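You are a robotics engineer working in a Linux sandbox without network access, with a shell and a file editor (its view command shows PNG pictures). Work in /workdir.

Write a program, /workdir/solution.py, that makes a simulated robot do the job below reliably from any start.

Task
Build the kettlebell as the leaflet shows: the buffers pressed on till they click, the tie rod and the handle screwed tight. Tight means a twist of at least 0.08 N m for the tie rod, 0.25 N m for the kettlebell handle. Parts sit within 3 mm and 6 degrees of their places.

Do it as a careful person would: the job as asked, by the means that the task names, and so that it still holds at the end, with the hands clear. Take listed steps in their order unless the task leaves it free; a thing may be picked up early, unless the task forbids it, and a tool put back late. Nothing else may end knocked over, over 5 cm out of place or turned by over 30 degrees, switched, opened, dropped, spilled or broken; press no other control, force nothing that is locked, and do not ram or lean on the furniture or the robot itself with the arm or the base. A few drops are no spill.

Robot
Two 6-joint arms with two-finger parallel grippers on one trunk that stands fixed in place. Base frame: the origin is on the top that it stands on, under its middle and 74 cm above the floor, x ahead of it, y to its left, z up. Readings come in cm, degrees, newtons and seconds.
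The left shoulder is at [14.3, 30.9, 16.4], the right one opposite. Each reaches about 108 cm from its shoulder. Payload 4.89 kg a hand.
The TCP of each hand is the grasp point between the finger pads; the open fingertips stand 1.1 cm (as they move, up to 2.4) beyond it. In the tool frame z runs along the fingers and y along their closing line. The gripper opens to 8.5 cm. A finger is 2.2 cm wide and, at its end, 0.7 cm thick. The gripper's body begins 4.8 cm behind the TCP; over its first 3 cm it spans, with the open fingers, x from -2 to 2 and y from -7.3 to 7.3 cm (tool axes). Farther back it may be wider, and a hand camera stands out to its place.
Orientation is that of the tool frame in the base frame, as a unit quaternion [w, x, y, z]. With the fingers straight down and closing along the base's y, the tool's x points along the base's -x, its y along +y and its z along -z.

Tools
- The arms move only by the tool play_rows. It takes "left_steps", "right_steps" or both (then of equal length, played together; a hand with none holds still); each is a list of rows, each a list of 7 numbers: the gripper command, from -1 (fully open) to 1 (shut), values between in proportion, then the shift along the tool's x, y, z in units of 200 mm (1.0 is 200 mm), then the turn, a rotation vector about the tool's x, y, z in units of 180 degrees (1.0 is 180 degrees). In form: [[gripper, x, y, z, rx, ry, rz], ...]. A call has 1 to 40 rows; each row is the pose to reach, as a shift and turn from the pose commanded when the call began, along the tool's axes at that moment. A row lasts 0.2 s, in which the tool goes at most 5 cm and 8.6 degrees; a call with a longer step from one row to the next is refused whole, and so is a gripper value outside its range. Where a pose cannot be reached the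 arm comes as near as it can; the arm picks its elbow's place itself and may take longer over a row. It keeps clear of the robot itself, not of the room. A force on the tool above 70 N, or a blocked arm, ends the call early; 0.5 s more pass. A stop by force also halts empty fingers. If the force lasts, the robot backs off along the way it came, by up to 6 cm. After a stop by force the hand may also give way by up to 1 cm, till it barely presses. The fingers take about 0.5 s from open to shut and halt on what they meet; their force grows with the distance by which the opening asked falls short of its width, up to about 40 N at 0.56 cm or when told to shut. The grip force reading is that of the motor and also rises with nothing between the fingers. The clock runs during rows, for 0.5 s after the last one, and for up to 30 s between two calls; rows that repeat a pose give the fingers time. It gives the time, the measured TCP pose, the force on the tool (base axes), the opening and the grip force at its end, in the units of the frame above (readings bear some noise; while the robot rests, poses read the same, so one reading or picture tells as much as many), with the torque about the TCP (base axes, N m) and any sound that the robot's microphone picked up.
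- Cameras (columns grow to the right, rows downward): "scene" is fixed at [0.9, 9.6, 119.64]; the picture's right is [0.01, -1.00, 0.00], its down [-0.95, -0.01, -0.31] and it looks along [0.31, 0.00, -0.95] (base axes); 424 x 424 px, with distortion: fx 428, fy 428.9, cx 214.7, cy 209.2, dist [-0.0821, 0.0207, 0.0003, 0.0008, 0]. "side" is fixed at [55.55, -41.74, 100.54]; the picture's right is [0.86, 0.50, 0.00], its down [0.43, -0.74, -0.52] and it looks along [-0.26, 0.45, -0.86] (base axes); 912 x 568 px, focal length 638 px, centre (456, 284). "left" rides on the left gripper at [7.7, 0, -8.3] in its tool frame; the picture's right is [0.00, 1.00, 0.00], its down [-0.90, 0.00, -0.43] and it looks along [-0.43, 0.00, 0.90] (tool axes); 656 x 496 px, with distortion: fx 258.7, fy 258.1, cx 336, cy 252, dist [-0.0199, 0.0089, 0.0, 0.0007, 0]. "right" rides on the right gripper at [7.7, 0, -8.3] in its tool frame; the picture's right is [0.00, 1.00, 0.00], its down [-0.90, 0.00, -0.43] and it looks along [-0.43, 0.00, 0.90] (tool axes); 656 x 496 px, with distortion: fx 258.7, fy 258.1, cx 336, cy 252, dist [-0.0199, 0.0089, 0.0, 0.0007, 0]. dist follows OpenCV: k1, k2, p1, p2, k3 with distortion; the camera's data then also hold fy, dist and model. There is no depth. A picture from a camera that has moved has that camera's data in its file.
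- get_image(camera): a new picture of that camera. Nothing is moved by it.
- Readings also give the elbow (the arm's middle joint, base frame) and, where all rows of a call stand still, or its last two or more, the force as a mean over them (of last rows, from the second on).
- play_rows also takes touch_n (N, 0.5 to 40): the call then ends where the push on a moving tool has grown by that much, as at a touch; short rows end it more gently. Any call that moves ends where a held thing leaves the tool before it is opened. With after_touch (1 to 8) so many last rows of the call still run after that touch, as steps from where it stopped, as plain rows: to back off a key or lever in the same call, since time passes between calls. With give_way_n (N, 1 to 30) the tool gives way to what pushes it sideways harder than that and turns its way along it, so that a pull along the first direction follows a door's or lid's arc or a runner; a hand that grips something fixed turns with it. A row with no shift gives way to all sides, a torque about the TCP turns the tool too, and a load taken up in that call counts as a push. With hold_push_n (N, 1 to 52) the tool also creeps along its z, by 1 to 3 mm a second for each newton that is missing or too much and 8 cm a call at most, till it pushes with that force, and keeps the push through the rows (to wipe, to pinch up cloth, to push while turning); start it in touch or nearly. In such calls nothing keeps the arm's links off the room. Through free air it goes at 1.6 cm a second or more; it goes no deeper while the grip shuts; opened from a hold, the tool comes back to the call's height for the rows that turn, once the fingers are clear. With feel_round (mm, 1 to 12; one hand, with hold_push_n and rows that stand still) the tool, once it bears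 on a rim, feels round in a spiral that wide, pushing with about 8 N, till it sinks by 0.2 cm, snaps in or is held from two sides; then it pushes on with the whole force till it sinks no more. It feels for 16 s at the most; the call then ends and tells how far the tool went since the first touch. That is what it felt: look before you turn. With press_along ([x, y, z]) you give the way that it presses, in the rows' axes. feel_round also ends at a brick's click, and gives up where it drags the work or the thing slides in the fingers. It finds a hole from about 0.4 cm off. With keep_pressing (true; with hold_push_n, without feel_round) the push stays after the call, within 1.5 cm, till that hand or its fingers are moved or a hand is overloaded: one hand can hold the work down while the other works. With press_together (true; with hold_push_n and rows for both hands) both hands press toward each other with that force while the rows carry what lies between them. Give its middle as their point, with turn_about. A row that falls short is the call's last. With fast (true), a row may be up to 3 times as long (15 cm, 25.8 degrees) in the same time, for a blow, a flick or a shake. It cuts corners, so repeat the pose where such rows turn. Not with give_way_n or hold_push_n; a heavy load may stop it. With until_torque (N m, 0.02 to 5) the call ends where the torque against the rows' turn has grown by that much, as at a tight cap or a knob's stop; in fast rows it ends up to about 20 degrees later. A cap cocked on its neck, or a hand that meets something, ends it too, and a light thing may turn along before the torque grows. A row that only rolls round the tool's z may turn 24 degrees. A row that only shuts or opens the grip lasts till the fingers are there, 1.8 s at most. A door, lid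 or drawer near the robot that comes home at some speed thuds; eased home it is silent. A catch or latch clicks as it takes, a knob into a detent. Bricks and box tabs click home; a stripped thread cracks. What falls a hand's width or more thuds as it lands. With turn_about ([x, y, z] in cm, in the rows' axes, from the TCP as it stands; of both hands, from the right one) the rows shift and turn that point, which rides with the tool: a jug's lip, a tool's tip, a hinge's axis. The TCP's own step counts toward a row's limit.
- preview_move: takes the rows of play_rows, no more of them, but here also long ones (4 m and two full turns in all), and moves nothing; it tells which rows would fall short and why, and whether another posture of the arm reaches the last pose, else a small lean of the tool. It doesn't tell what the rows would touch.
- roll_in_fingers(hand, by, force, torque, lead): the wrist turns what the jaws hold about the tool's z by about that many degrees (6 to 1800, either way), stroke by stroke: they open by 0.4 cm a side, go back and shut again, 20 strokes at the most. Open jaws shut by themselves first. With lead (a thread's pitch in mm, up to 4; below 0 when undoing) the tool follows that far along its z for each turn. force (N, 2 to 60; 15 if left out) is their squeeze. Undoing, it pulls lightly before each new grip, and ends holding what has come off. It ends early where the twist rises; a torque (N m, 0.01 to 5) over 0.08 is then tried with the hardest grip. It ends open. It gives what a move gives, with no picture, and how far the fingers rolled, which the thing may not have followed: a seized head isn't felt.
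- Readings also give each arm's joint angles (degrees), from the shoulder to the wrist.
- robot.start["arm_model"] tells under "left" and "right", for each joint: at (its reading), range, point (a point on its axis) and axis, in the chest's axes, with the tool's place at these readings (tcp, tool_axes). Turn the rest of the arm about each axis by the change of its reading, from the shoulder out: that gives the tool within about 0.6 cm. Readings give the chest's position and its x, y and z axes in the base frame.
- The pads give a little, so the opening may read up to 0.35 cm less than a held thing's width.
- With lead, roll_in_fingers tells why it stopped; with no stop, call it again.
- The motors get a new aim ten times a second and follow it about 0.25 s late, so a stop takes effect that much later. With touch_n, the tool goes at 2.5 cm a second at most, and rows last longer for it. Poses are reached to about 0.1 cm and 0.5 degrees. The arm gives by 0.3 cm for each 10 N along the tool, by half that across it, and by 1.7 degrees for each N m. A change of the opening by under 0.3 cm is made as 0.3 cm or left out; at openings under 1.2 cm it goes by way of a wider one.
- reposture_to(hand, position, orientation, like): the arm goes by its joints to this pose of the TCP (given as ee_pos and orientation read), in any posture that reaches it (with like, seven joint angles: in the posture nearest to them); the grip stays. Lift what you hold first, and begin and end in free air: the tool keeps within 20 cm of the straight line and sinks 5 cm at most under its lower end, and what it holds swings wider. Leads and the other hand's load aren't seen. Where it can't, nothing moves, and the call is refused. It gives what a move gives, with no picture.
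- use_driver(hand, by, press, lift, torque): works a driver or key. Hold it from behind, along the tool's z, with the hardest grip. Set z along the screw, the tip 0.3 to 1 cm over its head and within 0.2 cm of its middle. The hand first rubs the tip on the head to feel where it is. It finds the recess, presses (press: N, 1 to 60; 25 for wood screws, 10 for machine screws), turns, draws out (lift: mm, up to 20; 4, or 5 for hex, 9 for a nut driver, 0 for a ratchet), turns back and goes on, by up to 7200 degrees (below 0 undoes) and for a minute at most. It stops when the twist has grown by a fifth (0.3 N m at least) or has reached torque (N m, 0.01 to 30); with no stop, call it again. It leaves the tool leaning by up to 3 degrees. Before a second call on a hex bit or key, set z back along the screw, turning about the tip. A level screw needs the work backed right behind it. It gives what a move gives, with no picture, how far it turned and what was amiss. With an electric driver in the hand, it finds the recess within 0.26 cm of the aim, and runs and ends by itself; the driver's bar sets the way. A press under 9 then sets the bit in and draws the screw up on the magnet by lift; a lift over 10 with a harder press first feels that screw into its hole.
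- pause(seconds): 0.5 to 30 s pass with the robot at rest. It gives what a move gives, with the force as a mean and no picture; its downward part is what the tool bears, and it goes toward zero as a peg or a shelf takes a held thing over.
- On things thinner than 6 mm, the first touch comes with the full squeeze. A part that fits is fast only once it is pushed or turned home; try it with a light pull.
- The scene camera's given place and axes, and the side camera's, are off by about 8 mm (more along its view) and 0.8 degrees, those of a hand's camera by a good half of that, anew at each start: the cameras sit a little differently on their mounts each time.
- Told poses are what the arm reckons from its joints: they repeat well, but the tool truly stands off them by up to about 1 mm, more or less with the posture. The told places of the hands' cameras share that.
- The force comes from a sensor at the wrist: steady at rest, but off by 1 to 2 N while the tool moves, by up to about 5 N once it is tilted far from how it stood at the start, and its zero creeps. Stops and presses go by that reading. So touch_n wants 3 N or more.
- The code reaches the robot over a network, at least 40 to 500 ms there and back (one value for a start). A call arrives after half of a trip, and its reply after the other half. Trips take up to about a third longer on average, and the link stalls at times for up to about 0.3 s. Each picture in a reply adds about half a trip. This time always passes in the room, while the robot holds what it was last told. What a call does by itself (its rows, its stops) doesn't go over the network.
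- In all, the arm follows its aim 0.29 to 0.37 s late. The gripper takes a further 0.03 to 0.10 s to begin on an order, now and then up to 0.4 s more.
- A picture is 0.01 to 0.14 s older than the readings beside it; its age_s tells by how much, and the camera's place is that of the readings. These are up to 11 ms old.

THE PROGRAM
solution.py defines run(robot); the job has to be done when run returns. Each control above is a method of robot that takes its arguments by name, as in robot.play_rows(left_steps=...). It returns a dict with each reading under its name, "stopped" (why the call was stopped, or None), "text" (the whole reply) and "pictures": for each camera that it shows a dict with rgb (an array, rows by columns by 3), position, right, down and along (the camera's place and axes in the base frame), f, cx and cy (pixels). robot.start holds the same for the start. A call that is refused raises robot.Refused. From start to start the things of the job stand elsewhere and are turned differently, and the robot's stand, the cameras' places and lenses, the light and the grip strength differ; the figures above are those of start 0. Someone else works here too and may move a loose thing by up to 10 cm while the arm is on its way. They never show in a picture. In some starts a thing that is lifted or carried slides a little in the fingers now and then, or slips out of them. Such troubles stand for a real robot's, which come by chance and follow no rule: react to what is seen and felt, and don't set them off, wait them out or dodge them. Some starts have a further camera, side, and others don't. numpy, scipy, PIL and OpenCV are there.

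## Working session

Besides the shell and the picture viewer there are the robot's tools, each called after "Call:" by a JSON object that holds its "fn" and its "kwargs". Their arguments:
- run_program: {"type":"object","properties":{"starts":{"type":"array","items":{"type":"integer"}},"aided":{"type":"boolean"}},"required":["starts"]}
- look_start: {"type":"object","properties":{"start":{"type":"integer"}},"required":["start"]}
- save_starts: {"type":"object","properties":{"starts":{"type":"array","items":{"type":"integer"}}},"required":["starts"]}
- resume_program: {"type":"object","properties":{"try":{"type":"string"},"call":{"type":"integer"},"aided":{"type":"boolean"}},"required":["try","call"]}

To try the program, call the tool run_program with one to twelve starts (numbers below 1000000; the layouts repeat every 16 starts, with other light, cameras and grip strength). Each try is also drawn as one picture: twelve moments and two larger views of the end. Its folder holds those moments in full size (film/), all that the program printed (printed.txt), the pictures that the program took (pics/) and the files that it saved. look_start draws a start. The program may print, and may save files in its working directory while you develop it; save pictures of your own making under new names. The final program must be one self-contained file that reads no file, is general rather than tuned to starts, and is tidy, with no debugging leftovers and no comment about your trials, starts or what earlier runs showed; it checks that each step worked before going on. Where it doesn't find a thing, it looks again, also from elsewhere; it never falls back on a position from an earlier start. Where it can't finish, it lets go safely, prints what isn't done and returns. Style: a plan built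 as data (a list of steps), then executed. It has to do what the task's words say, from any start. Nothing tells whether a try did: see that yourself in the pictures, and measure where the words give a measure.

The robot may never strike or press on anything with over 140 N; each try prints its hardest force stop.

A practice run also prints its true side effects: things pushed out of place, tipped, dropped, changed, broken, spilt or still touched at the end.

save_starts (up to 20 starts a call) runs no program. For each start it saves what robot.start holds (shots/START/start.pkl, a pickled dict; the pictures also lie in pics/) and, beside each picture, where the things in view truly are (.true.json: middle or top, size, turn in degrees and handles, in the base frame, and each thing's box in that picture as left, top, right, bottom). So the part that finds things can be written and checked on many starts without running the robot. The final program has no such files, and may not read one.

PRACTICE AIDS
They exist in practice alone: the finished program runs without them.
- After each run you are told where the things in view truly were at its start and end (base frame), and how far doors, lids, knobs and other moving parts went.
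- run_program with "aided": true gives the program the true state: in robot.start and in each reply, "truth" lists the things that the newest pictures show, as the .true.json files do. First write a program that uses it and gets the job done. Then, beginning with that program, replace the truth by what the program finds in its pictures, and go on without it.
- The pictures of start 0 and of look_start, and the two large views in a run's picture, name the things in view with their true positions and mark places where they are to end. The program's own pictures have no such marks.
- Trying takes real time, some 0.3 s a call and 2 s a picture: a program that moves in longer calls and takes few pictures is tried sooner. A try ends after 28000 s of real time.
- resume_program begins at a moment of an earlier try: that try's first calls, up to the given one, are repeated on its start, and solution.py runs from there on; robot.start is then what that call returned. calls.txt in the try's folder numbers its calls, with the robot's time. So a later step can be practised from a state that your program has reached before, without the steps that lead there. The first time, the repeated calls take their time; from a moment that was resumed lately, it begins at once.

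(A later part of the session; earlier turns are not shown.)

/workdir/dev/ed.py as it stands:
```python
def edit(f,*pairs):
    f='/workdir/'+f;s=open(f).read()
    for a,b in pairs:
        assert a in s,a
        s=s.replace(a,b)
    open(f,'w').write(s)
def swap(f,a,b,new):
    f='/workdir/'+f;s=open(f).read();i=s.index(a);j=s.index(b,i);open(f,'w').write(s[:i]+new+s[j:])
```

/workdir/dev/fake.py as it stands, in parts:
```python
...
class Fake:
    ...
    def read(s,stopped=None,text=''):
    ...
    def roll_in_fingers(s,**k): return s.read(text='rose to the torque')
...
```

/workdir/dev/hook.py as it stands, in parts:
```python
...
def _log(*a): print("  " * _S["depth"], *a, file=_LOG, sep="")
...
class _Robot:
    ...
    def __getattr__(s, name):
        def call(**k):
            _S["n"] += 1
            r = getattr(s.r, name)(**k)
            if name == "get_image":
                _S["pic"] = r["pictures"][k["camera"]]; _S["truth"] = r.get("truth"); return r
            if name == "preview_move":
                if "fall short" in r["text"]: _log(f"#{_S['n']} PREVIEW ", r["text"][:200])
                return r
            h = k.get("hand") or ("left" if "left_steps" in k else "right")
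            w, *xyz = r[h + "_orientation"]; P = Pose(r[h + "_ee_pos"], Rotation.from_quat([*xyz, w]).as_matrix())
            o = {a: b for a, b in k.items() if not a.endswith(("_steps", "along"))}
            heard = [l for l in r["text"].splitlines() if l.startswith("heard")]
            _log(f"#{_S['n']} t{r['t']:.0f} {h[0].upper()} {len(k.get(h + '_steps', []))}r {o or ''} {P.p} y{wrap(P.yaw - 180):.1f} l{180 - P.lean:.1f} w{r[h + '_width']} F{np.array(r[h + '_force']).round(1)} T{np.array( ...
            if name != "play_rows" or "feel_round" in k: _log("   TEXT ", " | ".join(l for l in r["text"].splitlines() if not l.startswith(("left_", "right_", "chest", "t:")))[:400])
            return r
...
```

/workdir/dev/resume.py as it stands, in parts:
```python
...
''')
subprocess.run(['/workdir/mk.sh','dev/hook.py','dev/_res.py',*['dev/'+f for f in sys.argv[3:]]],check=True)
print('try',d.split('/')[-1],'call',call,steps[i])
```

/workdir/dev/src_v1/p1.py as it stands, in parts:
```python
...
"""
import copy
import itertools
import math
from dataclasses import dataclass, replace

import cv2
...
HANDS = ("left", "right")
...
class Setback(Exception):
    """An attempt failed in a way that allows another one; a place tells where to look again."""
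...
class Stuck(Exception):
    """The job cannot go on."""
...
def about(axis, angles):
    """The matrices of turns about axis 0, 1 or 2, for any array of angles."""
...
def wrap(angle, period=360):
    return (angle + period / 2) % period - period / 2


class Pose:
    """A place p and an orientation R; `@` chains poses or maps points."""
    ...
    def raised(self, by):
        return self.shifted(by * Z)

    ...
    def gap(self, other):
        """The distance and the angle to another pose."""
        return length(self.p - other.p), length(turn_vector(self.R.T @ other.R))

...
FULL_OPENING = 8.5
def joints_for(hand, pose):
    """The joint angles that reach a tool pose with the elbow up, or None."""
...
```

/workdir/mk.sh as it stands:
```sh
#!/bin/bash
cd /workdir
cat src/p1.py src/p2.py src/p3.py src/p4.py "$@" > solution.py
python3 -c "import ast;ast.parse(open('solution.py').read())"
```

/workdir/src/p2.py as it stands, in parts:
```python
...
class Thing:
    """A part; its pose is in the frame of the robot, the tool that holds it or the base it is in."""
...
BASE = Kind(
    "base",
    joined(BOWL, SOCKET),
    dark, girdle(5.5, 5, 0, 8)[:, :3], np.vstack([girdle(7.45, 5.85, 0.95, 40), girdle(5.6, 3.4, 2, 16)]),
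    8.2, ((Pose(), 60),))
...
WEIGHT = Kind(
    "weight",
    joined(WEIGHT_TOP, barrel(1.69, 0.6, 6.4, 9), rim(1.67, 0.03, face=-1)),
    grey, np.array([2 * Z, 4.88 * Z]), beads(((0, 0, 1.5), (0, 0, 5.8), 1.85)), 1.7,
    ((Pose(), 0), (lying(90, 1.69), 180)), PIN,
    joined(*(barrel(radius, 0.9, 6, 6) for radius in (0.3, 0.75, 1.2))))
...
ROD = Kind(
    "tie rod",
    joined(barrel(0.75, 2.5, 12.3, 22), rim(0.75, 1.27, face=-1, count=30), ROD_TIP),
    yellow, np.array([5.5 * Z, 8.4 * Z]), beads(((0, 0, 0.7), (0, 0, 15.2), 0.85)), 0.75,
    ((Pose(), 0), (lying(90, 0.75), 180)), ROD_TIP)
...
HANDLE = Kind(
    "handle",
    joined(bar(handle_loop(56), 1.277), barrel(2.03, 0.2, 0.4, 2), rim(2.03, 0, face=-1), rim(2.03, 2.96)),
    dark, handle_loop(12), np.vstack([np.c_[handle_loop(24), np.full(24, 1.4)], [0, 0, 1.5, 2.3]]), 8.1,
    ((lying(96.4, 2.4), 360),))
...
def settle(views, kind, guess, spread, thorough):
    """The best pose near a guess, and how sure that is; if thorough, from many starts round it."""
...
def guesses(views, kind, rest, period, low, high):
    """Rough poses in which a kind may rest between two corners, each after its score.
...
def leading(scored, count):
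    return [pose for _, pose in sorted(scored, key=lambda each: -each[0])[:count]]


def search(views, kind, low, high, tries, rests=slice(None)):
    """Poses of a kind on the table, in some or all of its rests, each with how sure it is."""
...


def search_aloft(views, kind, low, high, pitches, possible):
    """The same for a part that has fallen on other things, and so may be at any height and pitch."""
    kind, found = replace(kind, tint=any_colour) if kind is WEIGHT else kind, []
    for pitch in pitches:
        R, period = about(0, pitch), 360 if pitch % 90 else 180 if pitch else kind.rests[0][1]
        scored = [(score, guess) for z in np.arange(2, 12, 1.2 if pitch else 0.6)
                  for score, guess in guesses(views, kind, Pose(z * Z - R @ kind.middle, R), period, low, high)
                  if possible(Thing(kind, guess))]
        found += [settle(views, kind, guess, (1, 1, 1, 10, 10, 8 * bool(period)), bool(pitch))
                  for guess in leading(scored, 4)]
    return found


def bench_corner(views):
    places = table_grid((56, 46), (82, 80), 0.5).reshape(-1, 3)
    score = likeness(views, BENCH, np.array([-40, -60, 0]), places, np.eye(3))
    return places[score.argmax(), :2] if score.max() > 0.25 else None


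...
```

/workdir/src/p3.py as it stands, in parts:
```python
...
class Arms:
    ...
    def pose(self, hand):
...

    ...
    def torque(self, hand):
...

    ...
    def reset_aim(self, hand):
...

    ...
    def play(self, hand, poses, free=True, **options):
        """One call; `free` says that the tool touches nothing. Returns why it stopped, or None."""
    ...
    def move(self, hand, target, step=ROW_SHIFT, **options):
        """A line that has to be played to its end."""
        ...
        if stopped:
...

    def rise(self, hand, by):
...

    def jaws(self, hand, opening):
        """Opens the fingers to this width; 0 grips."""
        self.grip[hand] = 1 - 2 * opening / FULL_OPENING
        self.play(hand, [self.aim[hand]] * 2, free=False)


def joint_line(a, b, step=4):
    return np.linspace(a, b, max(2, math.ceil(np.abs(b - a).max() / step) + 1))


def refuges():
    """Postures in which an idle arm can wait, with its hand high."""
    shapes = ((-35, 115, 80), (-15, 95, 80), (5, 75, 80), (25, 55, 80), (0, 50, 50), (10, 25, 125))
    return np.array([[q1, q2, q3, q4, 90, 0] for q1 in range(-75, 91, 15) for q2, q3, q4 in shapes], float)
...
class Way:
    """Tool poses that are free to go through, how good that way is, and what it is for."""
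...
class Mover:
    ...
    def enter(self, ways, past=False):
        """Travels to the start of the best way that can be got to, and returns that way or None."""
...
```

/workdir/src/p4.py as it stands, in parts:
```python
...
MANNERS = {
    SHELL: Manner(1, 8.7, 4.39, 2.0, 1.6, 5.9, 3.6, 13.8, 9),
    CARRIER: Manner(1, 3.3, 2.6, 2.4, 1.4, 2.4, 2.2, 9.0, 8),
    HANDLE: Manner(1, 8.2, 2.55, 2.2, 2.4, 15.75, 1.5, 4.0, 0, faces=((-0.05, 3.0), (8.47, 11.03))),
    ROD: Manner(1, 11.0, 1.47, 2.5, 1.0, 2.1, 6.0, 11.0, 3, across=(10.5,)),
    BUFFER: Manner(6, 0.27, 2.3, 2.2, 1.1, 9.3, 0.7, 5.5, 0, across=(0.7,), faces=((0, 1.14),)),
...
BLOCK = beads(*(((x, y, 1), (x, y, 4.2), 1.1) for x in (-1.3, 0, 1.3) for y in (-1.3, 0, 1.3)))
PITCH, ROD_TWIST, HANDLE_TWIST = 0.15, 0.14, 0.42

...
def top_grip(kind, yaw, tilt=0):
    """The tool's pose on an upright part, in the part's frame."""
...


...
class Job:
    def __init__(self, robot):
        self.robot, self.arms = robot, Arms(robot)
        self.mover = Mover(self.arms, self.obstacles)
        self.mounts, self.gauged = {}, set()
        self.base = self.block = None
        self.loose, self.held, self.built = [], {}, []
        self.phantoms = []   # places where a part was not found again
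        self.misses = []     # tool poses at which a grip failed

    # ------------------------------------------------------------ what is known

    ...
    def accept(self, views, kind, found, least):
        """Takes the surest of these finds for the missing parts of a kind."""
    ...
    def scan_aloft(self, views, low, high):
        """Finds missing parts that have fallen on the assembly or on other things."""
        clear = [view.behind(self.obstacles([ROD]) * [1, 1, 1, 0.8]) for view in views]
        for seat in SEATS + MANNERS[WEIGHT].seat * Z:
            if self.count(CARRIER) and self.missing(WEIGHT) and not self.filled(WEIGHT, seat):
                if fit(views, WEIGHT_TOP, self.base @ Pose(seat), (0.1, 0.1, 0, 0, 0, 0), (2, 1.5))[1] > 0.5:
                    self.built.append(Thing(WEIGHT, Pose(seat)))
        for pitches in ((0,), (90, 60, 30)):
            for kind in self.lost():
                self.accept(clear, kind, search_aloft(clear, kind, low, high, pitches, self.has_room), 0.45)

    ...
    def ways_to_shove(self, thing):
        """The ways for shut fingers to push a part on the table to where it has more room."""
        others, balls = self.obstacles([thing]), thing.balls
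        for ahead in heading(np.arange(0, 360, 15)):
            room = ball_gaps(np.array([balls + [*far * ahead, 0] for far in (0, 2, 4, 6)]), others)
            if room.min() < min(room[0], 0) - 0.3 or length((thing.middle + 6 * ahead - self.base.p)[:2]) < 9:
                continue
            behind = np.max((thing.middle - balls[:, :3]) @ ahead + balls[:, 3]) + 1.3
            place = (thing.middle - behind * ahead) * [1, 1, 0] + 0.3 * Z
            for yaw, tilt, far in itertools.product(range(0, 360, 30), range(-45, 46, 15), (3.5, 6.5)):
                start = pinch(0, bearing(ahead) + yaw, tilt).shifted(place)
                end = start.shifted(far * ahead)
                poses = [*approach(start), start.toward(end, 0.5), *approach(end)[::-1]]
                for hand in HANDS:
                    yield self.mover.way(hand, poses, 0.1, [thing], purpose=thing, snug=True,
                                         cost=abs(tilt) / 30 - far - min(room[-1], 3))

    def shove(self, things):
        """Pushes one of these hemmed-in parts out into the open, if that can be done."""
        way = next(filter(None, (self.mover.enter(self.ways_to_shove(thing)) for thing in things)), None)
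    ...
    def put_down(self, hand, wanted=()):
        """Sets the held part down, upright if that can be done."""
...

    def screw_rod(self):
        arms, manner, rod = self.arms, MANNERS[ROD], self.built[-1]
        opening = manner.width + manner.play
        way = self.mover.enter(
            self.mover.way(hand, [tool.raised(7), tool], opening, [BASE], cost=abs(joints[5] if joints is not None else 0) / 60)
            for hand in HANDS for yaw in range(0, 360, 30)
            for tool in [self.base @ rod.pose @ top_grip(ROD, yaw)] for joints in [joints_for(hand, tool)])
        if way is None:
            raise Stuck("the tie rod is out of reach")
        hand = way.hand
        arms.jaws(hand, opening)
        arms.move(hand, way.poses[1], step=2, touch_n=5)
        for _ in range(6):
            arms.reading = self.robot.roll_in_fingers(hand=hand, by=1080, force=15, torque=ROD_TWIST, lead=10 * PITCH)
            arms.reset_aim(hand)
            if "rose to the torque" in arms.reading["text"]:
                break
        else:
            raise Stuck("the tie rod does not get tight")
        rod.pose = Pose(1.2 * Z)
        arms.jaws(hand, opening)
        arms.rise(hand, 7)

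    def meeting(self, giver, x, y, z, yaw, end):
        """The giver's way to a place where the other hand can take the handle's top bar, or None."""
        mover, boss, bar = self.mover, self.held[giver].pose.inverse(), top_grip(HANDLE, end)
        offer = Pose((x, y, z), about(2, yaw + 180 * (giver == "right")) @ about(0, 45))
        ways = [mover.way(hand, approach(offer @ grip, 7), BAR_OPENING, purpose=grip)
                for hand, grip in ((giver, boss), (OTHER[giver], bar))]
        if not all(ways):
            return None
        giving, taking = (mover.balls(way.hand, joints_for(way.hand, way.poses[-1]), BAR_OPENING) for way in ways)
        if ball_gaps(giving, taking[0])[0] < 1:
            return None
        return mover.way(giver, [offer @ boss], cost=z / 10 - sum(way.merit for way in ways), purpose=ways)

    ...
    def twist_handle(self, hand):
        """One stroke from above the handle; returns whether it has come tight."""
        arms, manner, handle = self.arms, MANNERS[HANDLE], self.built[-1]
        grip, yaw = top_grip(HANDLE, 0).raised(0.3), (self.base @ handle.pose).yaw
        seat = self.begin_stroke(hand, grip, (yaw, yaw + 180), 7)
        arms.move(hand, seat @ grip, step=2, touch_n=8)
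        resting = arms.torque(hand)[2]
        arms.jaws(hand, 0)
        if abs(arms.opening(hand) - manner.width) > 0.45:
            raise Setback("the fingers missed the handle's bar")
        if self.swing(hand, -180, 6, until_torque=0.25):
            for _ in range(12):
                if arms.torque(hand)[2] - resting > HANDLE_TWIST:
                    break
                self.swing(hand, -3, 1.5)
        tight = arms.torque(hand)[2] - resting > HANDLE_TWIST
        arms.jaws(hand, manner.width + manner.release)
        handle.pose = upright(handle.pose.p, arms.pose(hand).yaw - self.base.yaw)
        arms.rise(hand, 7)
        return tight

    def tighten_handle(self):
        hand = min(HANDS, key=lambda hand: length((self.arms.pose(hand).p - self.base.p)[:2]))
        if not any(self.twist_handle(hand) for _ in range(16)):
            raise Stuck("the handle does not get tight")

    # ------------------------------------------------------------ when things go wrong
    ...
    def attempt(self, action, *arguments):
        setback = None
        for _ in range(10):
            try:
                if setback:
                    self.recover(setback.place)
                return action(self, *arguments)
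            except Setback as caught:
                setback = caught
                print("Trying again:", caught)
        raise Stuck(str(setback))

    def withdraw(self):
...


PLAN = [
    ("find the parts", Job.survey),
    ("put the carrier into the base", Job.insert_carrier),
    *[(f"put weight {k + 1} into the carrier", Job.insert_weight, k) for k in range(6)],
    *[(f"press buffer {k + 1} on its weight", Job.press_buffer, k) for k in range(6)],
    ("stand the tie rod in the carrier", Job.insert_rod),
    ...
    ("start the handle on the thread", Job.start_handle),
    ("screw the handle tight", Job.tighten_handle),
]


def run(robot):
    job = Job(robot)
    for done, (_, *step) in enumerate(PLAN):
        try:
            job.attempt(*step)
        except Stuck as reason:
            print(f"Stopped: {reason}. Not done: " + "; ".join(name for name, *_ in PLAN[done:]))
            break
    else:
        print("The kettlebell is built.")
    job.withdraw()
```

```bash
cd /workdir/dev && cat fake.py rnd.py; ls ../runs; ls ../shots
```

```text
"""Kinematic dry run of the whole plan on measured layouts, no vision."""
from t10 import *
class Fake:
    def __init__(s):
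        s.P={'left':downward((39,40,35)),'right':downward((47,-20,32))};s.w={h:8.5 for h in HANDS};s.n=0;s.rows=0;s.start=s.read();s.job=None;s.want=2
    def read(s,stopped=None,text=''):
        r={'stopped':stopped,'text':text}
        for h,P in s.P.items():
            q=joints_for(h,P)
            if q is None:
                old=JOINT_RANGE.copy();JOINT_RANGE[:]=[[-170,-95,2,-66,5,-175],[170,112,164,273,170,175]];q=joints_for(h,P);JOINT_RANGE[:]=old
                assert q is not None,('unreachable',h,P.p,P.yaw,P.lean)
            r.update({h+'_ee_pos':P.p,h+'_orientation':np.roll(Rotation.from_matrix(P.R).as_quat(),1),h+'_joint angles':np.insert(q,2,0),h+'_width':s.w[h],h+'_force':[0,0,0],h+'_torque':[0,0,0]})
        return r
    def play_rows(s,**k):
        h='left' if 'left_steps' in k else 'right';rows=np.array(k[h+'_steps']);s.n+=1;s.rows+=len(rows);P=s.P[h];last=P
        assert len(rows)<=40
        for r in rows:
            Q=P@Pose(20*r[1:4],turn(180*r[4:]));d,a=last.gap(Q);assert d<5 and a<8.6,(d,a);last=Q;s.P[h]=Q;s.read()
        if rows[0,0]<1: s.w[h]=(1-rows[0,0])/2*8.5
        elif h not in s.job.held: s.w[h]=s.want
        return s.read()
    def preview_move(s,**k): return {'text':''}
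    def roll_in_fingers(s,**k): return s.read(text='rose to the torque')
class Dry(Job):
    def look(s,h): return s
    def behind(s,b): return s
    def refind(s,h,t): pass
    def measure(s,*a,**k): pass
    def take(s,h,g,snug):
        s.robot.want=g.width
        if snug: s.notes.append('snug '+g.thing.kind.name)
        Job.take(s,h,g,snug)
    def on_assembly(s,v): pass
    def refind_base(s,v): pass
    def measure_grip(s,*a): s.robot.want=2.55
    def lower(s,h,seat,*a): s.arms.move(h,s.tool_for(h,seat))
    def press(s,h): return True
    def twist_handle(s,h): s.robot.want=2.55;Job.twist_handle(s,h);return True
    def look_round(s,p): s.looks_at(p)
    def shove(s,T):
        t=time.time();w=Job.shove(s,T)
        if w:
            d=w.poses[5].p-w.poses[3].p;w.purpose.pose=w.purpose.pose.shifted(d-0.5*unit(d));s.notes.append(f'shove {length(d):.1f} {time.time()-t:.0f}s')
        return w
    def put_down(s,h,w=()):
        t=s.held[h];Job.put_down(s,h,w);s.notes.append(f'relay {t.kind.name} {180-t.pose.lean:.0f}->lean{s.loose[-1].pose.lean:.0f}')
    def watch(s,*a):
        v=Job.watch(s,*a)
        if len(v)<2: s.notes.append('one watch')
        return v
import off
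off.fit=lambda v,o,p,*a:(p,1)
def dry(s,change=None,steps=None):
    j=job_for(s);R=Fake();job=Dry(R);R.job=job;job.notes=[]
    job.base,job.block,job.loose,job.mover.room,job.mover.floor=j.base,j.block,j.loose,j.mover.room,10
    fails=[0];tr=job.mover.travel
    def travel(*a,**k):
        try: tr(*a,**k)
        except NoWay: fails[0]+=1;raise
    job.mover.travel=travel
    if change: change(job)
    t=time.time();res='ok'
    for name,f,*a in steps or PLAN[1:]:
        try: getattr(job,f.__name__)(*a)
        except (Setback,Stuck,AssertionError) as e: res=f'FAIL {name}: {e!r} {getattr(e,"place","")}';break
    return job,f'{s} {res} calls {R.n} rows {R.rows} noway {fails[0]} {job.notes} {time.time()-t:.0f}s'
if __name__=='__main__':
    for s in map(int,sys.argv[1:] or range(16)): print(dry(s)[1],flush=True)
"""Random places of a dropped or moved part: can it be fetched and brought?"""
from fake import *
mode,n0,n1=sys.argv[1],int(sys.argv[2]),int(sys.argv[3])
for seed in (range(n0,n1) if n0>=0 else map(int,sys.argv[5:])):
    rng=np.random.default_rng(seed);s=seed%16;info={}
    kind={'w':WEIGHT,'W':WEIGHT,'b':BUFFER,'B':BUFFER,'f':BUFFER,'r':ROD,'h':HANDLE,'s':SHELL,'c':CARRIER}[mode]
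    order=[CARRIER]+[WEIGHT]*6+[BUFFER]*6+[ROD,SHELL,HANDLE];i=order.index(kind)+rng.integers(MANNERS[kind].count)
    def change(job):
        cnt={}
        for k in order[:i]:
            job.loose.remove(min((t for t in job.loose if t.kind is k),key=lambda t:length(t.middle-job.base.p)));c=cnt[k]=cnt.get(k,-1)+1
            job.built.append(Thing(k,Pose((SEATS[c] if k in(WEIGHT,BUFFER) else 0)+MANNERS[k].seat*Z)))
        T=[t for t in job.loose if t.kind is kind];t=T[rng.integers(len(T))];job.loose.remove(t)
        while 1:
            p=t.middle+(job.base.p-t.middle)*rng.uniform(0,1)*(mode in 'wbfr')+rng.uniform(0,10)*heading(rng.uniform(0,360))
            if len(sys.argv)>4: p=job.base.p+rng.uniform(8.3,float(sys.argv[4]))*heading(rng.uniform(0,360))
            rest=kind.rests[mode in 'wbr'][0]
            if mode=='f': rest=kind.flip
            new=Thing(kind,upright(p*[1,1,0],rng.uniform(0,360))@rest.shifted(-(rest@kind.middle)*[1,1,0]))
            B=new.balls[None]
            if ball_gaps(B,np.vstack([job.obstacles(),*job.mover.fixed.values()]))[0]>-.1 and job.mover.room.gaps(B).min()>0 and length((new.middle-job.base.p)[:2])>8 and -6<p[0] and p[1]>-58: break
        job.loose.append(new);info['p']=new.middle.round(1);info['d']=length((new.middle-job.base.p)[:2]).round(1);info['t']=Thing(kind,new.pose)
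        job.misses=[];f=job.pick
        def pick(things): return f([x for x in things if x.kind is not kind or x not in T])
        job.pick=pick;g=job.shove;job.shove=lambda things:g([x for x in things if x not in T]);w=job.in_the_way;job.in_the_way=lambda things:w([x for x in things if x not in T])
    steps=[x for x in PLAN[1:] if x[1] is not Job.screw_rod]
    job,res=dry(s,change,steps[i:i+1]);print(seed,info['p'],info['d'],'ax',round(abs(wrap(bearing(info['t'].pose.R[:,2])-bearing(info['p']-job.base.p),180))),res,flush=True)
002_start12
003_start9
004_start9
005_start9
006_start9
007_start9
008_start9
009_start9
010_start9
011_start9
012_start9
013_start9
014_start0
015_start0
015_start1
015_start2
015_start3
015_start4
015_start5
015_start6
015_start7
016_start10
016_start11
016_start12
016_start13
016_start14
016_start15
016_start8
016_start9
017_start9
018_start9
019_start0
019_start1
019_start3
019_start4
020_start1
021_start4
0
1
10
11
12
13
14
15
2
3
4
5
6
7
8
9
```

```bash
cd /workdir/dev && cat > /tmp/e.py <<'EOF'
from ed import *
swap('src/p2.py','def search_aloft','def bench_corner','''def search_aloft(views, kind, low, high, pitches, possible):
    """The same for a part that has fallen on other things, and so may be at any height and pitch."""
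    kind, found = replace(kind, tint=any_colour) if kind is WEIGHT else kind, []
    for pitch in pitches:
        R, period = about(0, pitch), 360 if pitch % 90 else 180 if pitch else kind.rests[0][1]
        rests = [Pose(z * Z - R @ kind.middle, R) for z in np.arange(2, 12, 1.2 if pitch else 0.6)]
        scored = [each for rest in rests for each in guesses(views, kind, rest, period, low, high)]
        starts = []
        for guess in leading(scored, None):
            if possible(Thing(kind, guess)) and all(guess.gap(start)[0] > 1.5 for start in starts):
                starts.append(guess)
        found += [settle(views, kind, guess, (1, 1, 1, 10, 10, 8 * bool(period)), bool(pitch))
                  for guess in starts[:4]]
    return found


''')
edit('src/p4.py',
('''                self.accept(clear, kind, search_aloft(clear, kind, low, high, pitches, self.has_room), 0.45)''',
 '''                self.accept(clear, kind, search_aloft(clear, kind, low, high, pitches, self.has_room), 0.57)'''),
('''        self.misses = []     # tool poses at which a grip failed
''','''        self.misses = []     # tool poses at which a grip failed
        self.screwed = {ROD: 0, HANDLE: 0}   # how far they have been turned
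'''),
('''PITCH, ROD_TWIST, HANDLE_TWIST = 0.15, 0.14, 0.42''','''PITCH, LEAST_TURN, ROD_TWIST, HANDLE_TWIST = 0.15, 600, 0.14, 0.42'''),
)
swap('src/p4.py','    def screw_rod(self):','    def meeting(','''    def screw_rod(self):
        arms, rod = self.arms, self.built[-1]
        opening = MANNERS[ROD].width + MANNERS[ROD].play

        def way_to(hand, yaw):
            tool = self.base @ rod.pose @ top_grip(ROD, yaw)
            way = self.mover.way(hand, [tool.raised(7), tool], opening, [BASE])
            return way and replace(way, merit=way.merit - abs(joints_for(hand, tool)[5]) / 60)

        way = self.mover.enter(way_to(hand, yaw) for hand in HANDS for yaw in range(0, 360, 30))
        if way is None:
            raise Stuck("the tie rod is out of reach")
        hand = way.hand
        arms.jaws(hand, opening)
        arms.move(hand, way.poses[1], step=2, touch_n=5)
        for _ in range(6):
            angle, tight = arms.roll(hand, by=1080, force=15, torque=ROD_TWIST, lead=10 * PITCH)
            self.screwed[ROD] += angle
            if tight:
                break
        arms.jaws(hand, opening)
        arms.rise(hand, 7)
        self.check_screwed(ROD, tight)

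    def check_screwed(self, kind, tight):
        if not tight:
            raise Stuck(f"the {kind.name} does not get tight")
        if self.screwed[kind] < LEAST_TURN:
            raise Stuck(f"the {kind.name} jams on its thread")

''')
edit('src/p3.py',
('''        self.play(hand, [self.aim[hand]] * 2, free=False)

''','''        self.play(hand, [self.aim[hand]] * 2, free=False)

    def roll(self, hand, **options):
        """Rolls what is between the fingers; returns how far, and whether it has come tight."""
        self.reading = self.robot.roll_in_fingers(hand=hand, **options)
        self.reset_aim(hand)
        angle = re.search(r"fingers rolled: (\\d+)", self.reading["text"])
        return int(angle[1]) if angle else 0, "rose to the torque" in self.reading["text"]

'''))
edit('src/p1.py',('import math\n','import math\nimport re\n'))
EOF
python3 /tmp/e.py; grep -h -A1 "'lead'" ../runs/019_start*/log.txt | cut -c1-420 | head -20; grep -n "until_torque" -A6 ../runs/019_start0/log.txt | cut -c1-200 | tail -32
```

```text
#408 t844 R 0r {'hand': 'right', 'by': 1080, 'force': 15, 'torque': 0.14, 'lead': 1.5} [28.81  9.75 15.13] y-98.6 l0.5 w2.4 F[0.1 0.4 0.1] T[-0.09  0.03  0.  ]  
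   TEXT fingers rolled: 1040.0 | strokes: 7
#409 t905 R 0r {'hand': 'right', 'by': 1080, 'force': 15, 'torque': 0.14, 'lead': 1.5} [28.82  9.78 14.83] y-98.4 l0.7 w2.4 F[-0.1  0.3  0.3] T[-0.07 -0.01 -0.01]  
   TEXT fingers rolled: 900.0 | strokes: 6
#410 t939 R 0r {'hand': 'right', 'by': 1080, 'force': 15, 'torque': 0.14, 'lead': 1.5} [28.85  9.78 14.63] y87.7 l0.6 w2.4 F[0.1 0.9 0.5] T[-0.16  0.02 -0.02] the twist at the wrist rose to the torque asked for 
   TEXT fingers rolled: 224.0 | strokes: 4 | stopped: the twist at the wrist rose to the torque asked for
--
#547 t1263 R 0r {'hand': 'right', 'by': 1080, 'force': 15, 'torque': 0.14, 'lead': 1.5} [36.86 -6.68 15.19] y-122.6 l0.6 w2.42 F[ 0.3 -0.2 -0.1] T[ 0.02  0.03 -0.03]  
   TEXT fingers rolled: 1050.0 | strokes: 7
#548 t1322 R 0r {'hand': 'right', 'by': 1080, 'force': 15, 'torque': 0.14, 'lead': 1.5} [36.83 -6.7  14.69] y-122.8 l1.0 w2.42 F[ 0.  -0.5  0.2] T[ 0.06  0.   -0.04]  
   TEXT fingers rolled: 900.0 | strokes: 6
#549 t1355 R 0r {'hand': 'right', 'by': 1080, 'force': 15, 'torque': 0.14, 'lead': 1.5} [36.9  -6.63 14.53] y12.6 l0.8 w2.42 F[ 0.2 -0.4 -0.5] T[ 0.05  0.02 -0.02] the twist at the wrist rose to the torque asked for 
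   TEXT fingers rolled: 201.0 | strokes: 4 | stopped: the twist at the wrist rose to the torque asked for
--
#352 t860 R 0r {'hand': 'right', 'by': 1080, 'force': 15, 'torque': 0.14, 'lead': 1.5} [39.95  8.24 15.12] y-107.7 l0.6 w2.28 F[ 0.1 -1.   0.2] T[0.14 0.   0.03]  
   TEXT fingers rolled: 1060.0 | strokes: 7
#353 t928 R 0r {'hand': 'right', 'by': 1080, 'force': 15, 'torque': 0.14, 'lead': 1.5} [39.92  8.22 14.68] y-108.3 l0.4 w2.28 F[-0.4 -0.6  0.3] T[ 0.08 -0.08  0.01]  
   TEXT fingers rolled: 1080.0 | strokes: 7
#354 t948 R 0r {'hand': 'right', 'by': 1080, 'force': 15, 'torque': 0.14, 'lead': 1.5} [39.93  8.23 14.68] y57.0 l0.3 w2.28 F[-0.2 -0.3  0.1] T[ 0.04 -0.05  0.01] the twist at the wrist rose to the torque asked for 
   TEXT fingers rolled: 1.0 | strokes: 2 | stopped: the twist at the wrist rose to the torque asked for
1083-#493 t1128 R 12r  [28.78  9.75 33.62] y111.3 l0.2 w5.0 F[-0.3 -0.4 -0.2] T[ 0.02 -0.05 -0.02]  
1084-#494 t1131 R 12r  [28.78  9.76 33.59] y-164.9 l0.1 w5.0 F[-0.7  0.5 -0.5] T[-0.11 -0.1  -0.01]  
1085-#495 t1135 R 5r {'touch_n': 8} [28.8   9.75 26.66] y-164.9 l0.1 w5.0 F[-0.5  0.3  0.6] T[-0.09 -0.08 -0.01]  
1086-#496 t1136 R 2r  [28.8   9.75 26.69] y-164.7 l0.1 w2.56 F[-0.1  0.2  1.3] T[-0.05 -0.01 -0.01]  
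1087:#497 t1143 R 30r {'until_torque': 0.25} [28.85  9.74 26.61] y15.3 l0.3 w2.56 F[3.1 4.  2.8] T[-0.11 -0.01  0.06]  
1088-#498 t1145 R 2r  [28.86  9.76 26.63] y15.2 l0.3 w5.0 F[-0.6  0.2  0.5] T[-0.07 -0.08  0.01]  
1089-#499 t1146 R 4r  [28.74  9.74 33.58] y15.2 l0.1 w5.0 F[ 0.2  0.4 -0.4] T[-0.09  0.05 -0.02]  
1090-#500 t1150 R 12r  [28.74  9.74 33.56] y109.1 l0.3 w5.0 F[-0.4  0.1  0.2] T[-0.06 -0.05 -0.02]  
1091-#501 t1153 R 12r  [28.72  9.74 33.6 ] y-164.7 l0.3 w5.0 F[ 0.4  0.1 -0.3] T[-0.05  0.05 -0.04]  
1092-#502 t1157 R 5r {'touch_n': 8} [28.77  9.73 26.61] y-164.7 l0.3 w5.0 F[0.3 0.3 0.3] T[-0.09  0.04 -0.01]  
1093-#503 t1158 R 2r  [28.76  9.73 26.65] y-164.7 l0.1 w2.56 F[-0.5 -0.2  1.1] T[-0.07 -0.03 -0.01]  
1094:#504 t1166 R 30r {'until_torque': 0.25} [28.86  9.76 26.57] y15.2 l0.3 w2.56 F[3.9 1.6 0.7] T[-0.31  0.09  0.04]  
1095-#505 t1167 R 2r  [28.75  9.75 26.58] y15.1 l0.3 w5.0 F[0.1 0.4 0.1] T[-0.1   0.01 -0.01]  
1096-#506 t1168 R 4r  [28.76  9.76 33.59] y15.1 l0.3 w5.0 F[-0.1 -0.2 -1. ] T[-0.01 -0.01 -0.01]  
1097-#507 t1172 R 12r  [28.74  9.69 33.64] y109.0 l0.0 w5.0 F[-0.2  0.5 -0.4] T[-0.12  0.   -0.02]  
1098-#508 t1175 R 12r  [28.8   9.73 33.65] y-164.9 l0.2 w5.0 F[-0.5  0.6 -0.3] T[-0.12 -0.06 -0.01]  
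1099-#509 t1179 R 5r {'touch_n': 8} [28.79  9.75 26.64] y-165.1 l0.2 w5.0 F[-0.2  0.3  0.5] T[-0.07 -0.02  0.  ]  
1100-#510 t1180 R 2r  [28.78  9.76 26.67] y-165.1 l0.2 w2.56 F[-0.5  0.4  1.2] T[-0.05 -0.04 -0.01]  
1101:#511 t1187 R 30r {'until_torque': 0.25} [28.86  9.77 26.6 ] y15.1 l0.2 w2.56 F[-0.1  0.4  3.7] T[-0.1  -0.08  0.06]  
1102-#512 t1189 R 2r  [28.75  9.77 26.55] y15.1 l0.2 w5.0 F[-0.6  0.7  0.3] T[-0.14 -0.09 -0.01]  
1103-#513 t1190 R 4r  [28.78  9.76 33.53] y15.1 l0.2 w5.0 F[-0.2  0.6 -0.6] T[-0.13 -0.03 -0.02]  
1104-#514 t1194 R 12r  [28.76  9.77 33.58] y109.0 l0.1 w5.0 F[ 0.  -0.1 -0.5] T[-0.03  0.01 -0.01]  
1105-#515 t1197 R 12r  [28.75  9.78 33.55] y-164.8 l0.2 w5.0 F[-0.4  0.7 -0.4] T[-0.14 -0.04  0.  ]  
1106-#516 t1201 R 5r {'touch_n': 8} [28.78  9.77 26.58] y-164.9 l0.1 w5.0 F[-0.7  0.4  0.6] T[-0.11 -0.1   0.01]  
1107-#517 t1202 R 2r  [28.78  9.76 26.61] y-164.9 l0.2 w2.56 F[-0.4 -0.1  1.4] T[-0.12 -0.03  0.01]  
1108:#518 t1204 R 30r {'until_torque': 0.25} [28.77  9.78 26.6 ] y170.4 l0.0 w2.56 F[-0.1  0.3  0.5] T[-0.11 -0.06 -0.26] stopped in row 5 (right hand): the torque grew by the amount asked; th 
1109-#519 t1206 R 2r  [28.77  9.78 26.6 ] y168.7 l0.0 w2.56 F[0.5 0.  0.3] T[-0.09  0.06  0.35]  
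1110-#520 t1207 R 2r  [28.78  9.79 26.6 ] y165.7 l0.0 w2.56 F[-0.4 -0.6  0.8] T[-0.07 -0.05  0.38]  
1111-#521 t1208 R 2r  [28.78  9.79 26.6 ] y162.9 l0.0 w2.56 F[ 0.2  0.1 -0.3] T[-0.12  0.06  0.43]  
1112-#522 t1209 R 2r  [28.78  9.79 26.6 ] y160.0 l0.0 w2.56 F[-0.4  0.6  0.2] T[-0.03 -0.1   0.44]  
1113-#523 t1211 R 2r  [28.77  9.79 26.6 ] y159.1 l0.0 w5.0 F[-0.6  0.7 -0.4] T[-0.13 -0.07 -0.02]  
1114-#524 t1212 R 4r  [28.76  9.8  33.65] y159.1 l0.0 w5.0 F[-0.3 -0.3 -0.1] T[ 0.   -0.03 -0.02]  Traceback (most recent call last):
  File "/tmp/e.py", line 1, in <module>
    from ed import *
ModuleNotFoundError: No module named 'ed'
```

```bash
cd /workdir/dev && cp /tmp/e.py ./_e.py && python3 _e.py && cat > _e.py <<'EOF'
from ed import *
edit('src/p4.py',
('''        tight = arms.torque(hand)[2] - resting > HANDLE_TWIST
        arms.jaws(hand, manner.width + manner.release)
''','''        tight = arms.torque(hand)[2] - resting > HANDLE_TWIST
        self.screwed[HANDLE] += wrap((seat @ grip).yaw - arms.pose(hand).yaw - 90) + 90
        arms.jaws(hand, manner.width + manner.release)
'''),
('''        if not any(self.twist_handle(hand) for _ in range(16)):
            raise Stuck("the handle does not get tight")
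''','''        self.check_screwed(HANDLE, any(self.twist_handle(hand) for _ in range(16)))
'''),
('''                return action(self, *arguments)
            except Setback as caught:
                setback = caught
                print("Trying again:", caught)
''','''                return action(self, *arguments)
            except (Setback, self.robot.Refused) as caught:
                setback = caught if isinstance(caught, Setback) else Setback(caught)
                print("Trying again:", caught)
'''),
('''        for hand in HANDS:
            if hand in self.held:
                self.put_down(hand)


PLAN''','''        """Puts down what is still held, and takes the hands up and away."""
        for hand in HANDS:
            if hand in self.held:
                self.put_down(hand)
            self.arms.jaws(hand, FULL_OPENING)
            here = self.arms.pose(hand)
            if here.p[2] < 40:
                self.mover.enter([Way(hand, [here.raised(rise)], rise, None) for rise in (12, 6)], past=True)


PLAN'''),
('''    job = Job(robot)
    for done, (_, *step) in enumerate(PLAN):
        try:
            job.attempt(*step)
        except Stuck as reason:
            print(f"Stopped: {reason}. Not done: " + "; ".join(name for name, *_ in PLAN[done:]))
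            break
    else:
        print("The kettlebell is built.")
    job.withdraw()
''','''    job, steps = Job(robot), list(PLAN)
    try:
        while steps:
            job.attempt(*steps[0][1:])
            steps.pop(0)
        print("The kettlebell is built.")
    except Stuck as reason:
        print(f"Stopped: {reason}. Not done: " + "; ".join(name for name, *_ in steps))
        with contextlib.suppress(Stuck):
            job.attempt(Job.withdraw)
'''),
('''    ("screw the handle tight", Job.tighten_handle),
''','''    ("screw the handle tight", Job.tighten_handle),
    ("take the hands clear", Job.withdraw),
'''))
edit('src/p1.py',('import copy\n','import contextlib\nimport copy\n'))
edit('dev/hook.py',('''            if name != "play_rows" or "feel_round" in k:''','''            if name == "roll_in_fingers": _log("   KEYS ", [x for x in r if not x.startswith(("left", "right"))])
            if name != "play_rows" or "feel_round" in k:'''))
edit('dev/fake.py',("def roll_in_fingers(s,**k): return s.read(text='rose to the torque')","def roll_in_fingers(s,**k): return s.read(text='fingers rolled: 2000 rose to the torque')"),
("Job.twist_handle(s,h);return True","Job.twist_handle(s,h);s.screwed[HANDLE]=1000;return True"))
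EOF
python3 _e.py && (python3 fake.py 0 1 2 3 4 5 6 7 > f1.txt 2>&1 & python3 fake.py 8 9 10 11 12 13 14 15 > f2.txt 2>&1; wait); cat f1.txt f2.txt | cut -c1-250
```

```text
0 ok calls 264 rows 1415 noway 10 ['relay weight 15->lean0', 'relay weight 30->lean0', 'relay buffer 15->lean0', 'relay buffer 15->lean0'] 11s
1 ok calls 232 rows 1305 noway 6 ['relay buffer 15->lean0'] 9s
2 ok calls 274 rows 1483 noway 2 ['relay weight 15->lean0', 'relay weight 15->lean0', 'relay buffer 30->lean0', 'relay shell 0->lean0', 'snug buffer', 'relay buffer 30->lean0'] 14s
3 ok calls 232 rows 1248 noway 6 ['relay weight 15->lean0'] 6s
4 ok calls 234 rows 1302 noway 1 ['relay buffer 30->lean0'] 6s
5 ok calls 238 rows 1254 noway 2 ['relay weight 15->lean0', 'relay buffer 30->lean0'] 9s
6 ok calls 277 rows 1472 noway 6 ['relay weight 30->lean0', 'relay weight 30->lean0', 'relay buffer 15->lean0', 'relay buffer 15->lean0', 'relay buffer 15->lean0'] 16s
7 ok calls 242 rows 1252 noway 30 ['relay weight 15->lean0', 'relay weight 15->lean0'] 11s
8 ok calls 227 rows 1146 noway 0 ['relay buffer 45->lean0'] 5s
9 ok calls 233 rows 1241 noway 4 ['relay buffer 15->lean0'] 5s
10 ok calls 238 rows 1276 noway 1 ['relay buffer 15->lean0', 'relay buffer 15->lean0'] 7s
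11 ok calls 228 rows 1248 noway 6 ['relay weight 30->lean0'] 7s
12 ok calls 240 rows 1233 noway 1 ['relay weight 15->lean0', 'relay weight 15->lean0'] 8s
13 ok calls 245 rows 1309 noway 0 ['relay weight 15->lean0', 'relay buffer 15->lean0', 'one watch'] 8s
14 ok calls 239 rows 1300 noway 2 ['relay weight 15->lean0', 'relay handle 90->lean96', 'one watch'] 8s
15 ok calls 234 rows 1261 noway 7 ['relay buffer 15->lean0', 'relay buffer 30->lean0'] 8s
```

```bash
cd /workdir/dev && cat > _e.py <<'EOF'
from ed import *
edit('src/p4.py',('''            self.arms.jaws(hand, FULL_OPENING)
            here = self.arms.pose(hand)''','''            here = self.arms.pose(hand)'''))
EOF
python3 _e.py && cd .. && ./mk.sh dev/hook.py
```

```text
(no output)
```

Call:
{"fn": "run_program", "kwargs": {"starts": [1,2,5,6]}}

```text
start 1: the program ran to its end; ended at 1093 s after 523 calls; force stops 0; side effects: kb handle is still touched; picture: runs/022_start1/film.png
truly, at the start (base frame, cm): kettlebell base middle [38.0, 4.0, 3.3], turned -75.0 degrees; weight carrier middle [39.3, 22.7, 2.8], turned -84.0 degrees; steel weight middle [38.5, 56.4, 3.8], turned 38.0 degrees; steel weight middle [49.5, 40.4, 3.8], turned -144.0 degrees; steel weight middle [26.7, 20.4, 3.8], turned 114.0 degrees; steel weight middle [43.7, 47.8, 3.8], turned -131.0 degrees; steel weight middle [31.0, 47.0, 3.8], turned 157.0 degrees; steel weight middle [12.2, 8.9, 3.8], turned 105.0 degrees; top shell middle [38.5, -22.7, 5.0], turned -119.0 degrees; rubber buffer middle [28.2, 34.7, 0.6], turned 148.0 degrees; rubber buffer middle [10.3, 18.0, 0.6], turned -119.0 degrees; rubber buffer middle [18.9, 8.0, 0.6], turned -132.0 degrees; rubber buffer middle [18.5, -3.2,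 0.6], turned 151.0 degrees; rubber buffer middle [5.4, -17.8, 0.6], turned -116.0 degrees; rubber buffer middle [22.6, -31.9, 0.6], turned 157.0 degrees; tie rod middle [30.5, -8.5, 8.2], turned -90.0 degrees
truly, at the end (base frame, cm): kettlebell base middle [38.0, 4.0, 3.3], turned -75.0 degrees; weight carrier middle [38.0, 4.0, 5.2], turned -74.0 degrees; steel weight middle [41.9, 2.9, 6.2], turned -175.0 degrees; steel weight middle [40.9, 6.9, 6.2], turned 112.0 degrees; steel weight middle [34.0, 5.0, 6.2], turned -166.0 degrees; steel weight middle [35.1, 1.0, 6.2], turned 80.0 degrees; steel weight middle [39.1, 0.0, 6.2], turned -3.0 degrees; steel weight middle [36.9, 7.9, 6.2], turned 49.0 degrees; top shell middle [38.0, 3.9, 10.9], turned -121.0 degrees; rubber buffer middle [35.1, 1.0, 9.9], turned 43.0 degrees; rubber buffer middle [34.0, 5.0, 9.9], turned 137.0 degrees; rubber buffer middle [36.9, 7.9, 9.9], turned 137.0 degrees; rubber buffer middle [40.9, 6.9, 9.9], turned -122.0 degrees; rubber buffer middle [41.9, 2.9, 9.9], turned -33.0 degrees; rubber buffer middle [39.1, 0.0, 9.9], turned -107.0 degrees; tie rod middle [38.0, 4.0, 9.2], turned -89.0 degrees
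Trying again: the part slipped out of the fingers
Trying again: the part slipped out of the fingers
Trying again: the fingers missed the buffer
Trying again: the part slipped out of the fingers
Stopped: the seat of the handle is out of reach. Not done: start the handle on the thread; screw the handle tight; take the hands clear
Trying again: there is no place to put the handle down
Trying again: there is no place to put the handle down
Trying again: there is no place to put the handle down
Trying again: there is no place to put the handle down
Trying again: there is no place to put the handle down
Trying again: there is no place to put the handle down
Trying again: there is no place to put the handle down
Trying again: there is no place to put the handle down
Trying again: there is no place to put the handle down
Trying again: there is no place to put the handle down
calls 523 cpu 37

start 2: the program ran to its end; ended at 1441 s after 667 calls; force stops 10, the hardest at 125 N; side effects: kb buffer0 is still touched; picture: runs/022_start2/film.png
truly, at the start (base frame, cm): kettlebell base middle [34.6, -6.9, 3.3], turned -93.0 degrees; weight carrier middle [32.8, 16.5, 2.8], turned 108.0 degrees; steel weight middle [29.1, 36.5, 3.8], turned -127.0 degrees; steel weight middle [13.9, 27.8, 3.8], turned 76.0 degrees; steel weight middle [21.3, 24.0, 3.8], turned -135.0 degrees; steel weight middle [20.1, -1.6, 3.8], turned 68.0 degrees; steel weight middle [23.0, 42.5, 3.8], turned 79.0 degrees; steel weight middle [43.9, 46.9, 3.8], turned 1.0 degrees; top shell middle [32.2, -32.0, 5.0], turned 93.0 degrees; rubber buffer middle [14.1, 5.9, 0.6], turned 112.0 degrees; rubber buffer middle [23.0, 5.8, 0.6], turned 180.0 degrees; rubber buffer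 middle [12.3, -13.7, 0.6], turned -140.0 degrees; rubber buffer middle [11.5, -2.4, 0.6], turned 10.0 degrees; rubber buffer middle [4.8, -23.3, 0.6], turned 127.0 degrees; rubber buffer middle [30.8, -18.6, 0.6], turned 83.0 degrees; tie rod middle [25.5, -18.5, 8.2], turned -90.0 degrees
truly, at the end (base frame, cm): kettlebell base middle [37.9, 6.3, 3.3], turned -107.0 degrees; weight carrier middle [37.9, 6.2, 5.2], turned 73.0 degrees; steel weight middle [35.1, 9.2, 6.2], turned -77.0 degrees; steel weight middle [33.9, 5.3, 6.2], turned -77.0 degrees; steel weight middle [39.2, 10.2, 6.2], turned -145.0 degrees; steel weight middle [41.9, 7.2, 6.2], turned -6.0 degrees; steel weight middle [36.7, 2.3, 6.2], turned 61.0 degrees; steel weight middle [40.7, 3.3, 6.2], turned -27.0 degrees; top shell middle [32.2, -32.0, 5.0], turned 93.0 degrees; rubber buffer middle [38.2, 9.9, 11.1], turned -82.0 degrees; rubber buffer middle [41.9, 7.2, 9.9], turned -137.0 degrees; rubber buffer middle [39.2, 10.2, 9.9], turned -91.0 degrees; rubber buffer middle [11.5, -2.4, 0.6], turned 10.0 degrees; rubber buffer middle [35.1, 9.2, 9.9], turned 170.0 degrees; rubber buffer middle [30.8, -18.6, 0.6], turned 83.0 degrees; tie rod middle [25.5, -18.5, 8.2], turned -90.0 degrees
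ffer is not where it was
Trying again: the buffer does not go into its seat
Trying again: the buffer does not go into its seat
Trying again: the buffer does not go into its seat
Trying again: the buffer does not go into its seat
Trying again: the buffer does not go into its seat
Trying again: the buffer does not go into its seat
Trying again: the buffer does not go into its seat
Trying again: the buffer does not go into its seat
Stopped: the buffer does not go into its seat. Not done: press buffer 4 on its weight; press buffer 5 on its weight; press buffer 6 on its weight; stand the tie rod in the carrier; screw the tie rod tight; put on the top shell; start the handle on the thread; screw the handle tight; take the hands clear
Trying again: stopped in row 3 (left hand): the force on the tool passed its limit at 110 N (the readings are from after the stop); the commanded pose is now the measured one
Trying again: stopped in row 3 (left hand): the force on the tool passed its limit at 125 N (the readings are from after the stop); the commanded pose is now the measured one
Trying again: stopped in row 3 (left hand): the force on the tool passed its limit at 100 N (the readings are from after the stop); the commanded pose is now the measured one
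Trying again: stopped in row 3 (left hand): the force on the tool passed its limit at 84 N (the readings are from after the stop); the commanded pose is now the measured one
Trying again: stopped in row 2 (left hand): the force on the tool passed its limit at 70 N (the readings are from after the stop); the commanded pose is now the measured one
Trying again: stopped in row 3 (left hand): the force on the tool passed its limit at 108 N (the readings are from after the stop); the commanded pose is now the measured one
Trying again: stopped in row 2 (left hand): the force on the tool passed its limit at 72 N (the readings are from after the stop); the commanded pose is now the measured one
Trying again: stopped in row 3 (left hand): the force on the tool passed its limit at 100 N (the readings are from after the stop); the commanded pose is now the measured one
Trying again: stopped in row 3 (left hand): the force on the tool passed its limit at 95 N (the readings are from after the stop); the commanded pose is now the measured one
Trying again: stopped in row 3 (left hand): the force on the tool passed its limit at 99 N (the readings are from after the stop); the commanded pose is now the measured one
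calls 667 cpu 67

start 5: the program ran to its end; ended at 906 s after 439 calls; force stops 0; side effects: kb handle is still touched; picture: runs/022_start5/film.png
truly, at the start (base frame, cm): kettlebell base middle [34.8, -2.5, 3.3], turned -2.0 degrees; weight carrier middle [38.3, 18.0, 2.8], turned 16.0 degrees; steel weight middle [52.5, 32.8, 3.8], turned 100.0 degrees; steel weight middle [17.5, 6.4, 3.8], turned 102.0 degrees; steel weight middle [46.2, 49.1, 3.8], turned -21.0 degrees; steel weight middle [38.9, 43.7, 3.8], turned 102.0 degrees; steel weight middle [34.3, 35.2, 3.8], turned 171.0 degrees; steel weight middle [23.0, -22.0, 3.8], turned -112.0 degrees; top shell middle [41.5, -25.0, 5.0], turned -90.0 degrees; rubber buffer middle [15.6, 26.3, 0.6], turned 89.0 degrees; rubber buffer middle [5.5, 8.2, 0.6], turned 7.0 degrees; rubber buffer middle [22.4, -1.3, 0.6], turned 103.0 degrees; rubber buffer middle [15.6, -25.0, 0.6], turned -134.0 degrees; rubber buffer middle [19.2, -9.2, 0.6], turned 112.0 degrees; rubber buffer middle [23.3, -34.7, 0.6], turned -79.0 degrees; tie rod middle [30.5, -13.5, 8.2], turned -90.0 degrees
truly, at the end (base frame, cm): kettlebell base middle [34.8, -2.5, 3.3], turned -2.0 degrees; weight carrier middle [34.8, -2.5, 5.2], turned -2.0 degrees; steel weight middle [37.0, 1.0, 6.2], turned -19.0 degrees; steel weight middle [32.9, 1.1, 6.2], turned -167.0 degrees; steel weight middle [32.7, -6.0, 6.2], turned 72.0 degrees; steel weight middle [30.7, -2.4, 6.2], turned 50.0 degrees; steel weight middle [39.0, -2.6, 6.2], turned -21.0 degrees; top shell middle [34.8, -2.4, 10.9], turned -91.0 degrees; rubber buffer middle [32.9, 1.1, 9.9], turned 88.0 degrees; rubber buffer middle [36.8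, -6.1, 9.9], turned -50.0 degrees; rubber buffer middle [32.7, -6.0, 9.9], turned 42.0 degrees; rubber buffer middle [37.0, 1.0, 9.9], turned 179.0 degrees; rubber buffer middle [39.0, -2.6, 9.9], turned -165.0 degrees; rubber buffer middle [30.7, -2.4, 9.9], turned -67.0 degrees; tie rod middle [34.8, -2.5, 9.2], turned -76.0 degrees; kettlebell handle middle [34.7, -2.4, 33.3], turned 124.0 degrees
Stopped: the seat of the handle is out of reach. Not done: start the handle on the thread; screw the handle tight; take the hands clear
Trying again: there is no place to put the handle down
Trying again: there is no place to put the handle down
Trying again: there is no place to put the handle down
Trying again: there is no place to put the handle down
Trying again: there is no place to put the handle down
Trying again: there is no place to put the handle down
Trying again: there is no place to put the handle down
Trying again: there is no place to put the handle down
Trying again: there is no place to put the handle down
Trying again: there is no place to put the handle down
calls 439 cpu 29

start 6: the program ran to its end; ended at 1230 s after 584 calls; force stops 0; side effects: none; picture: runs/022_start6/film.png
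truly, at the start (base frame, cm): kettlebell base middle [29.4, -7.2, 3.3], turned -91.0 degrees; weight carrier middle [31.6, 10.6, 2.8], turned -180.0 degrees; steel weight middle [18.6, 38.9, 3.8], turned -122.0 degrees; steel weight middle [11.4, -4.4, 3.8], turned -88.0 degrees; steel weight middle [47.5, 22.3, 3.8], turned 156.0 degrees; steel weight middle [21.7, 24.2, 3.8], turned -64.0 degrees; steel weight middle [10.6, 29.3, 3.8], turned -113.0 degrees; steel weight middle [18.0, 9.0, 3.8], turned 160.0 degrees; top shell middle [36.5, -30.0, 5.0], turned -90.0 degrees; rubber buffer middle [9.0, 8.7, 0.6], turned 61.0 degrees; rubber buffer middle [18.2, -20.6, 0.6], turned 51.0 degrees; rubber buffer middle [17.8, -5.4, 0.6], turned -167.0 degrees; rubber buffer middle [0.2, -19.8, 0.6], turned 54.0 degrees; rubber buffer middle [17.9, -25.7, 0.6], turned -141.0 degrees; rubber buffer middle [5.9, -19.2, 0.6], turned -77.0 degrees; tie rod middle [25.5, -18.5, 8.2], turned -90.0 degrees
truly, at the end (base frame, cm): kettlebell base middle [29.4, -7.2, 3.3], turned -91.0 degrees; weight carrier middle [29.4, -7.2, 5.2], turned 149.0 degrees; steel weight middle [32.9, -9.3, 6.2], turned -154.0 degrees; steel weight middle [25.9, -9.2, 6.2], turned -102.0 degrees; steel weight middle [25.9, -5.1, 6.2], turned 144.0 degrees; steel weight middle [29.5, -3.1, 6.2], turned -59.0 degrees; steel weight middle [29.3, -11.3, 6.2], turned -54.0 degrees; steel weight middle [33.0, -5.1, 6.2], turned 104.0 degrees; top shell middle [29.4, -7.1, 10.9], turned -91.0 degrees; rubber buffer middle [29.3, -11.3, 9.9], turned 45.0 degrees; rubber buffer middle [25.9, -5.1, 9.9], turned -21.0 degrees; rubber buffer middle [32.9, -9.3, 9.9], turned 57.0 degrees; rubber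 buffer middle [33.0, -5.1, 9.9], turned -111.0 degrees; rubber buffer middle [29.5, -3.1, 9.9], turned -52.0 degrees; tie rod middle [29.4, -7.2, 9.2], turned -88.0 degrees; kettlebell handle middle [29.4, -7.2, 21.8], turned 146.0 degrees
Trying again: the part slipped out of the fingers
Trying again: the fingers missed the buffer
Stopped: the seat of the handle is out of reach. Not done: screw the handle tight; take the hands clear
calls 584 cpu 46
```

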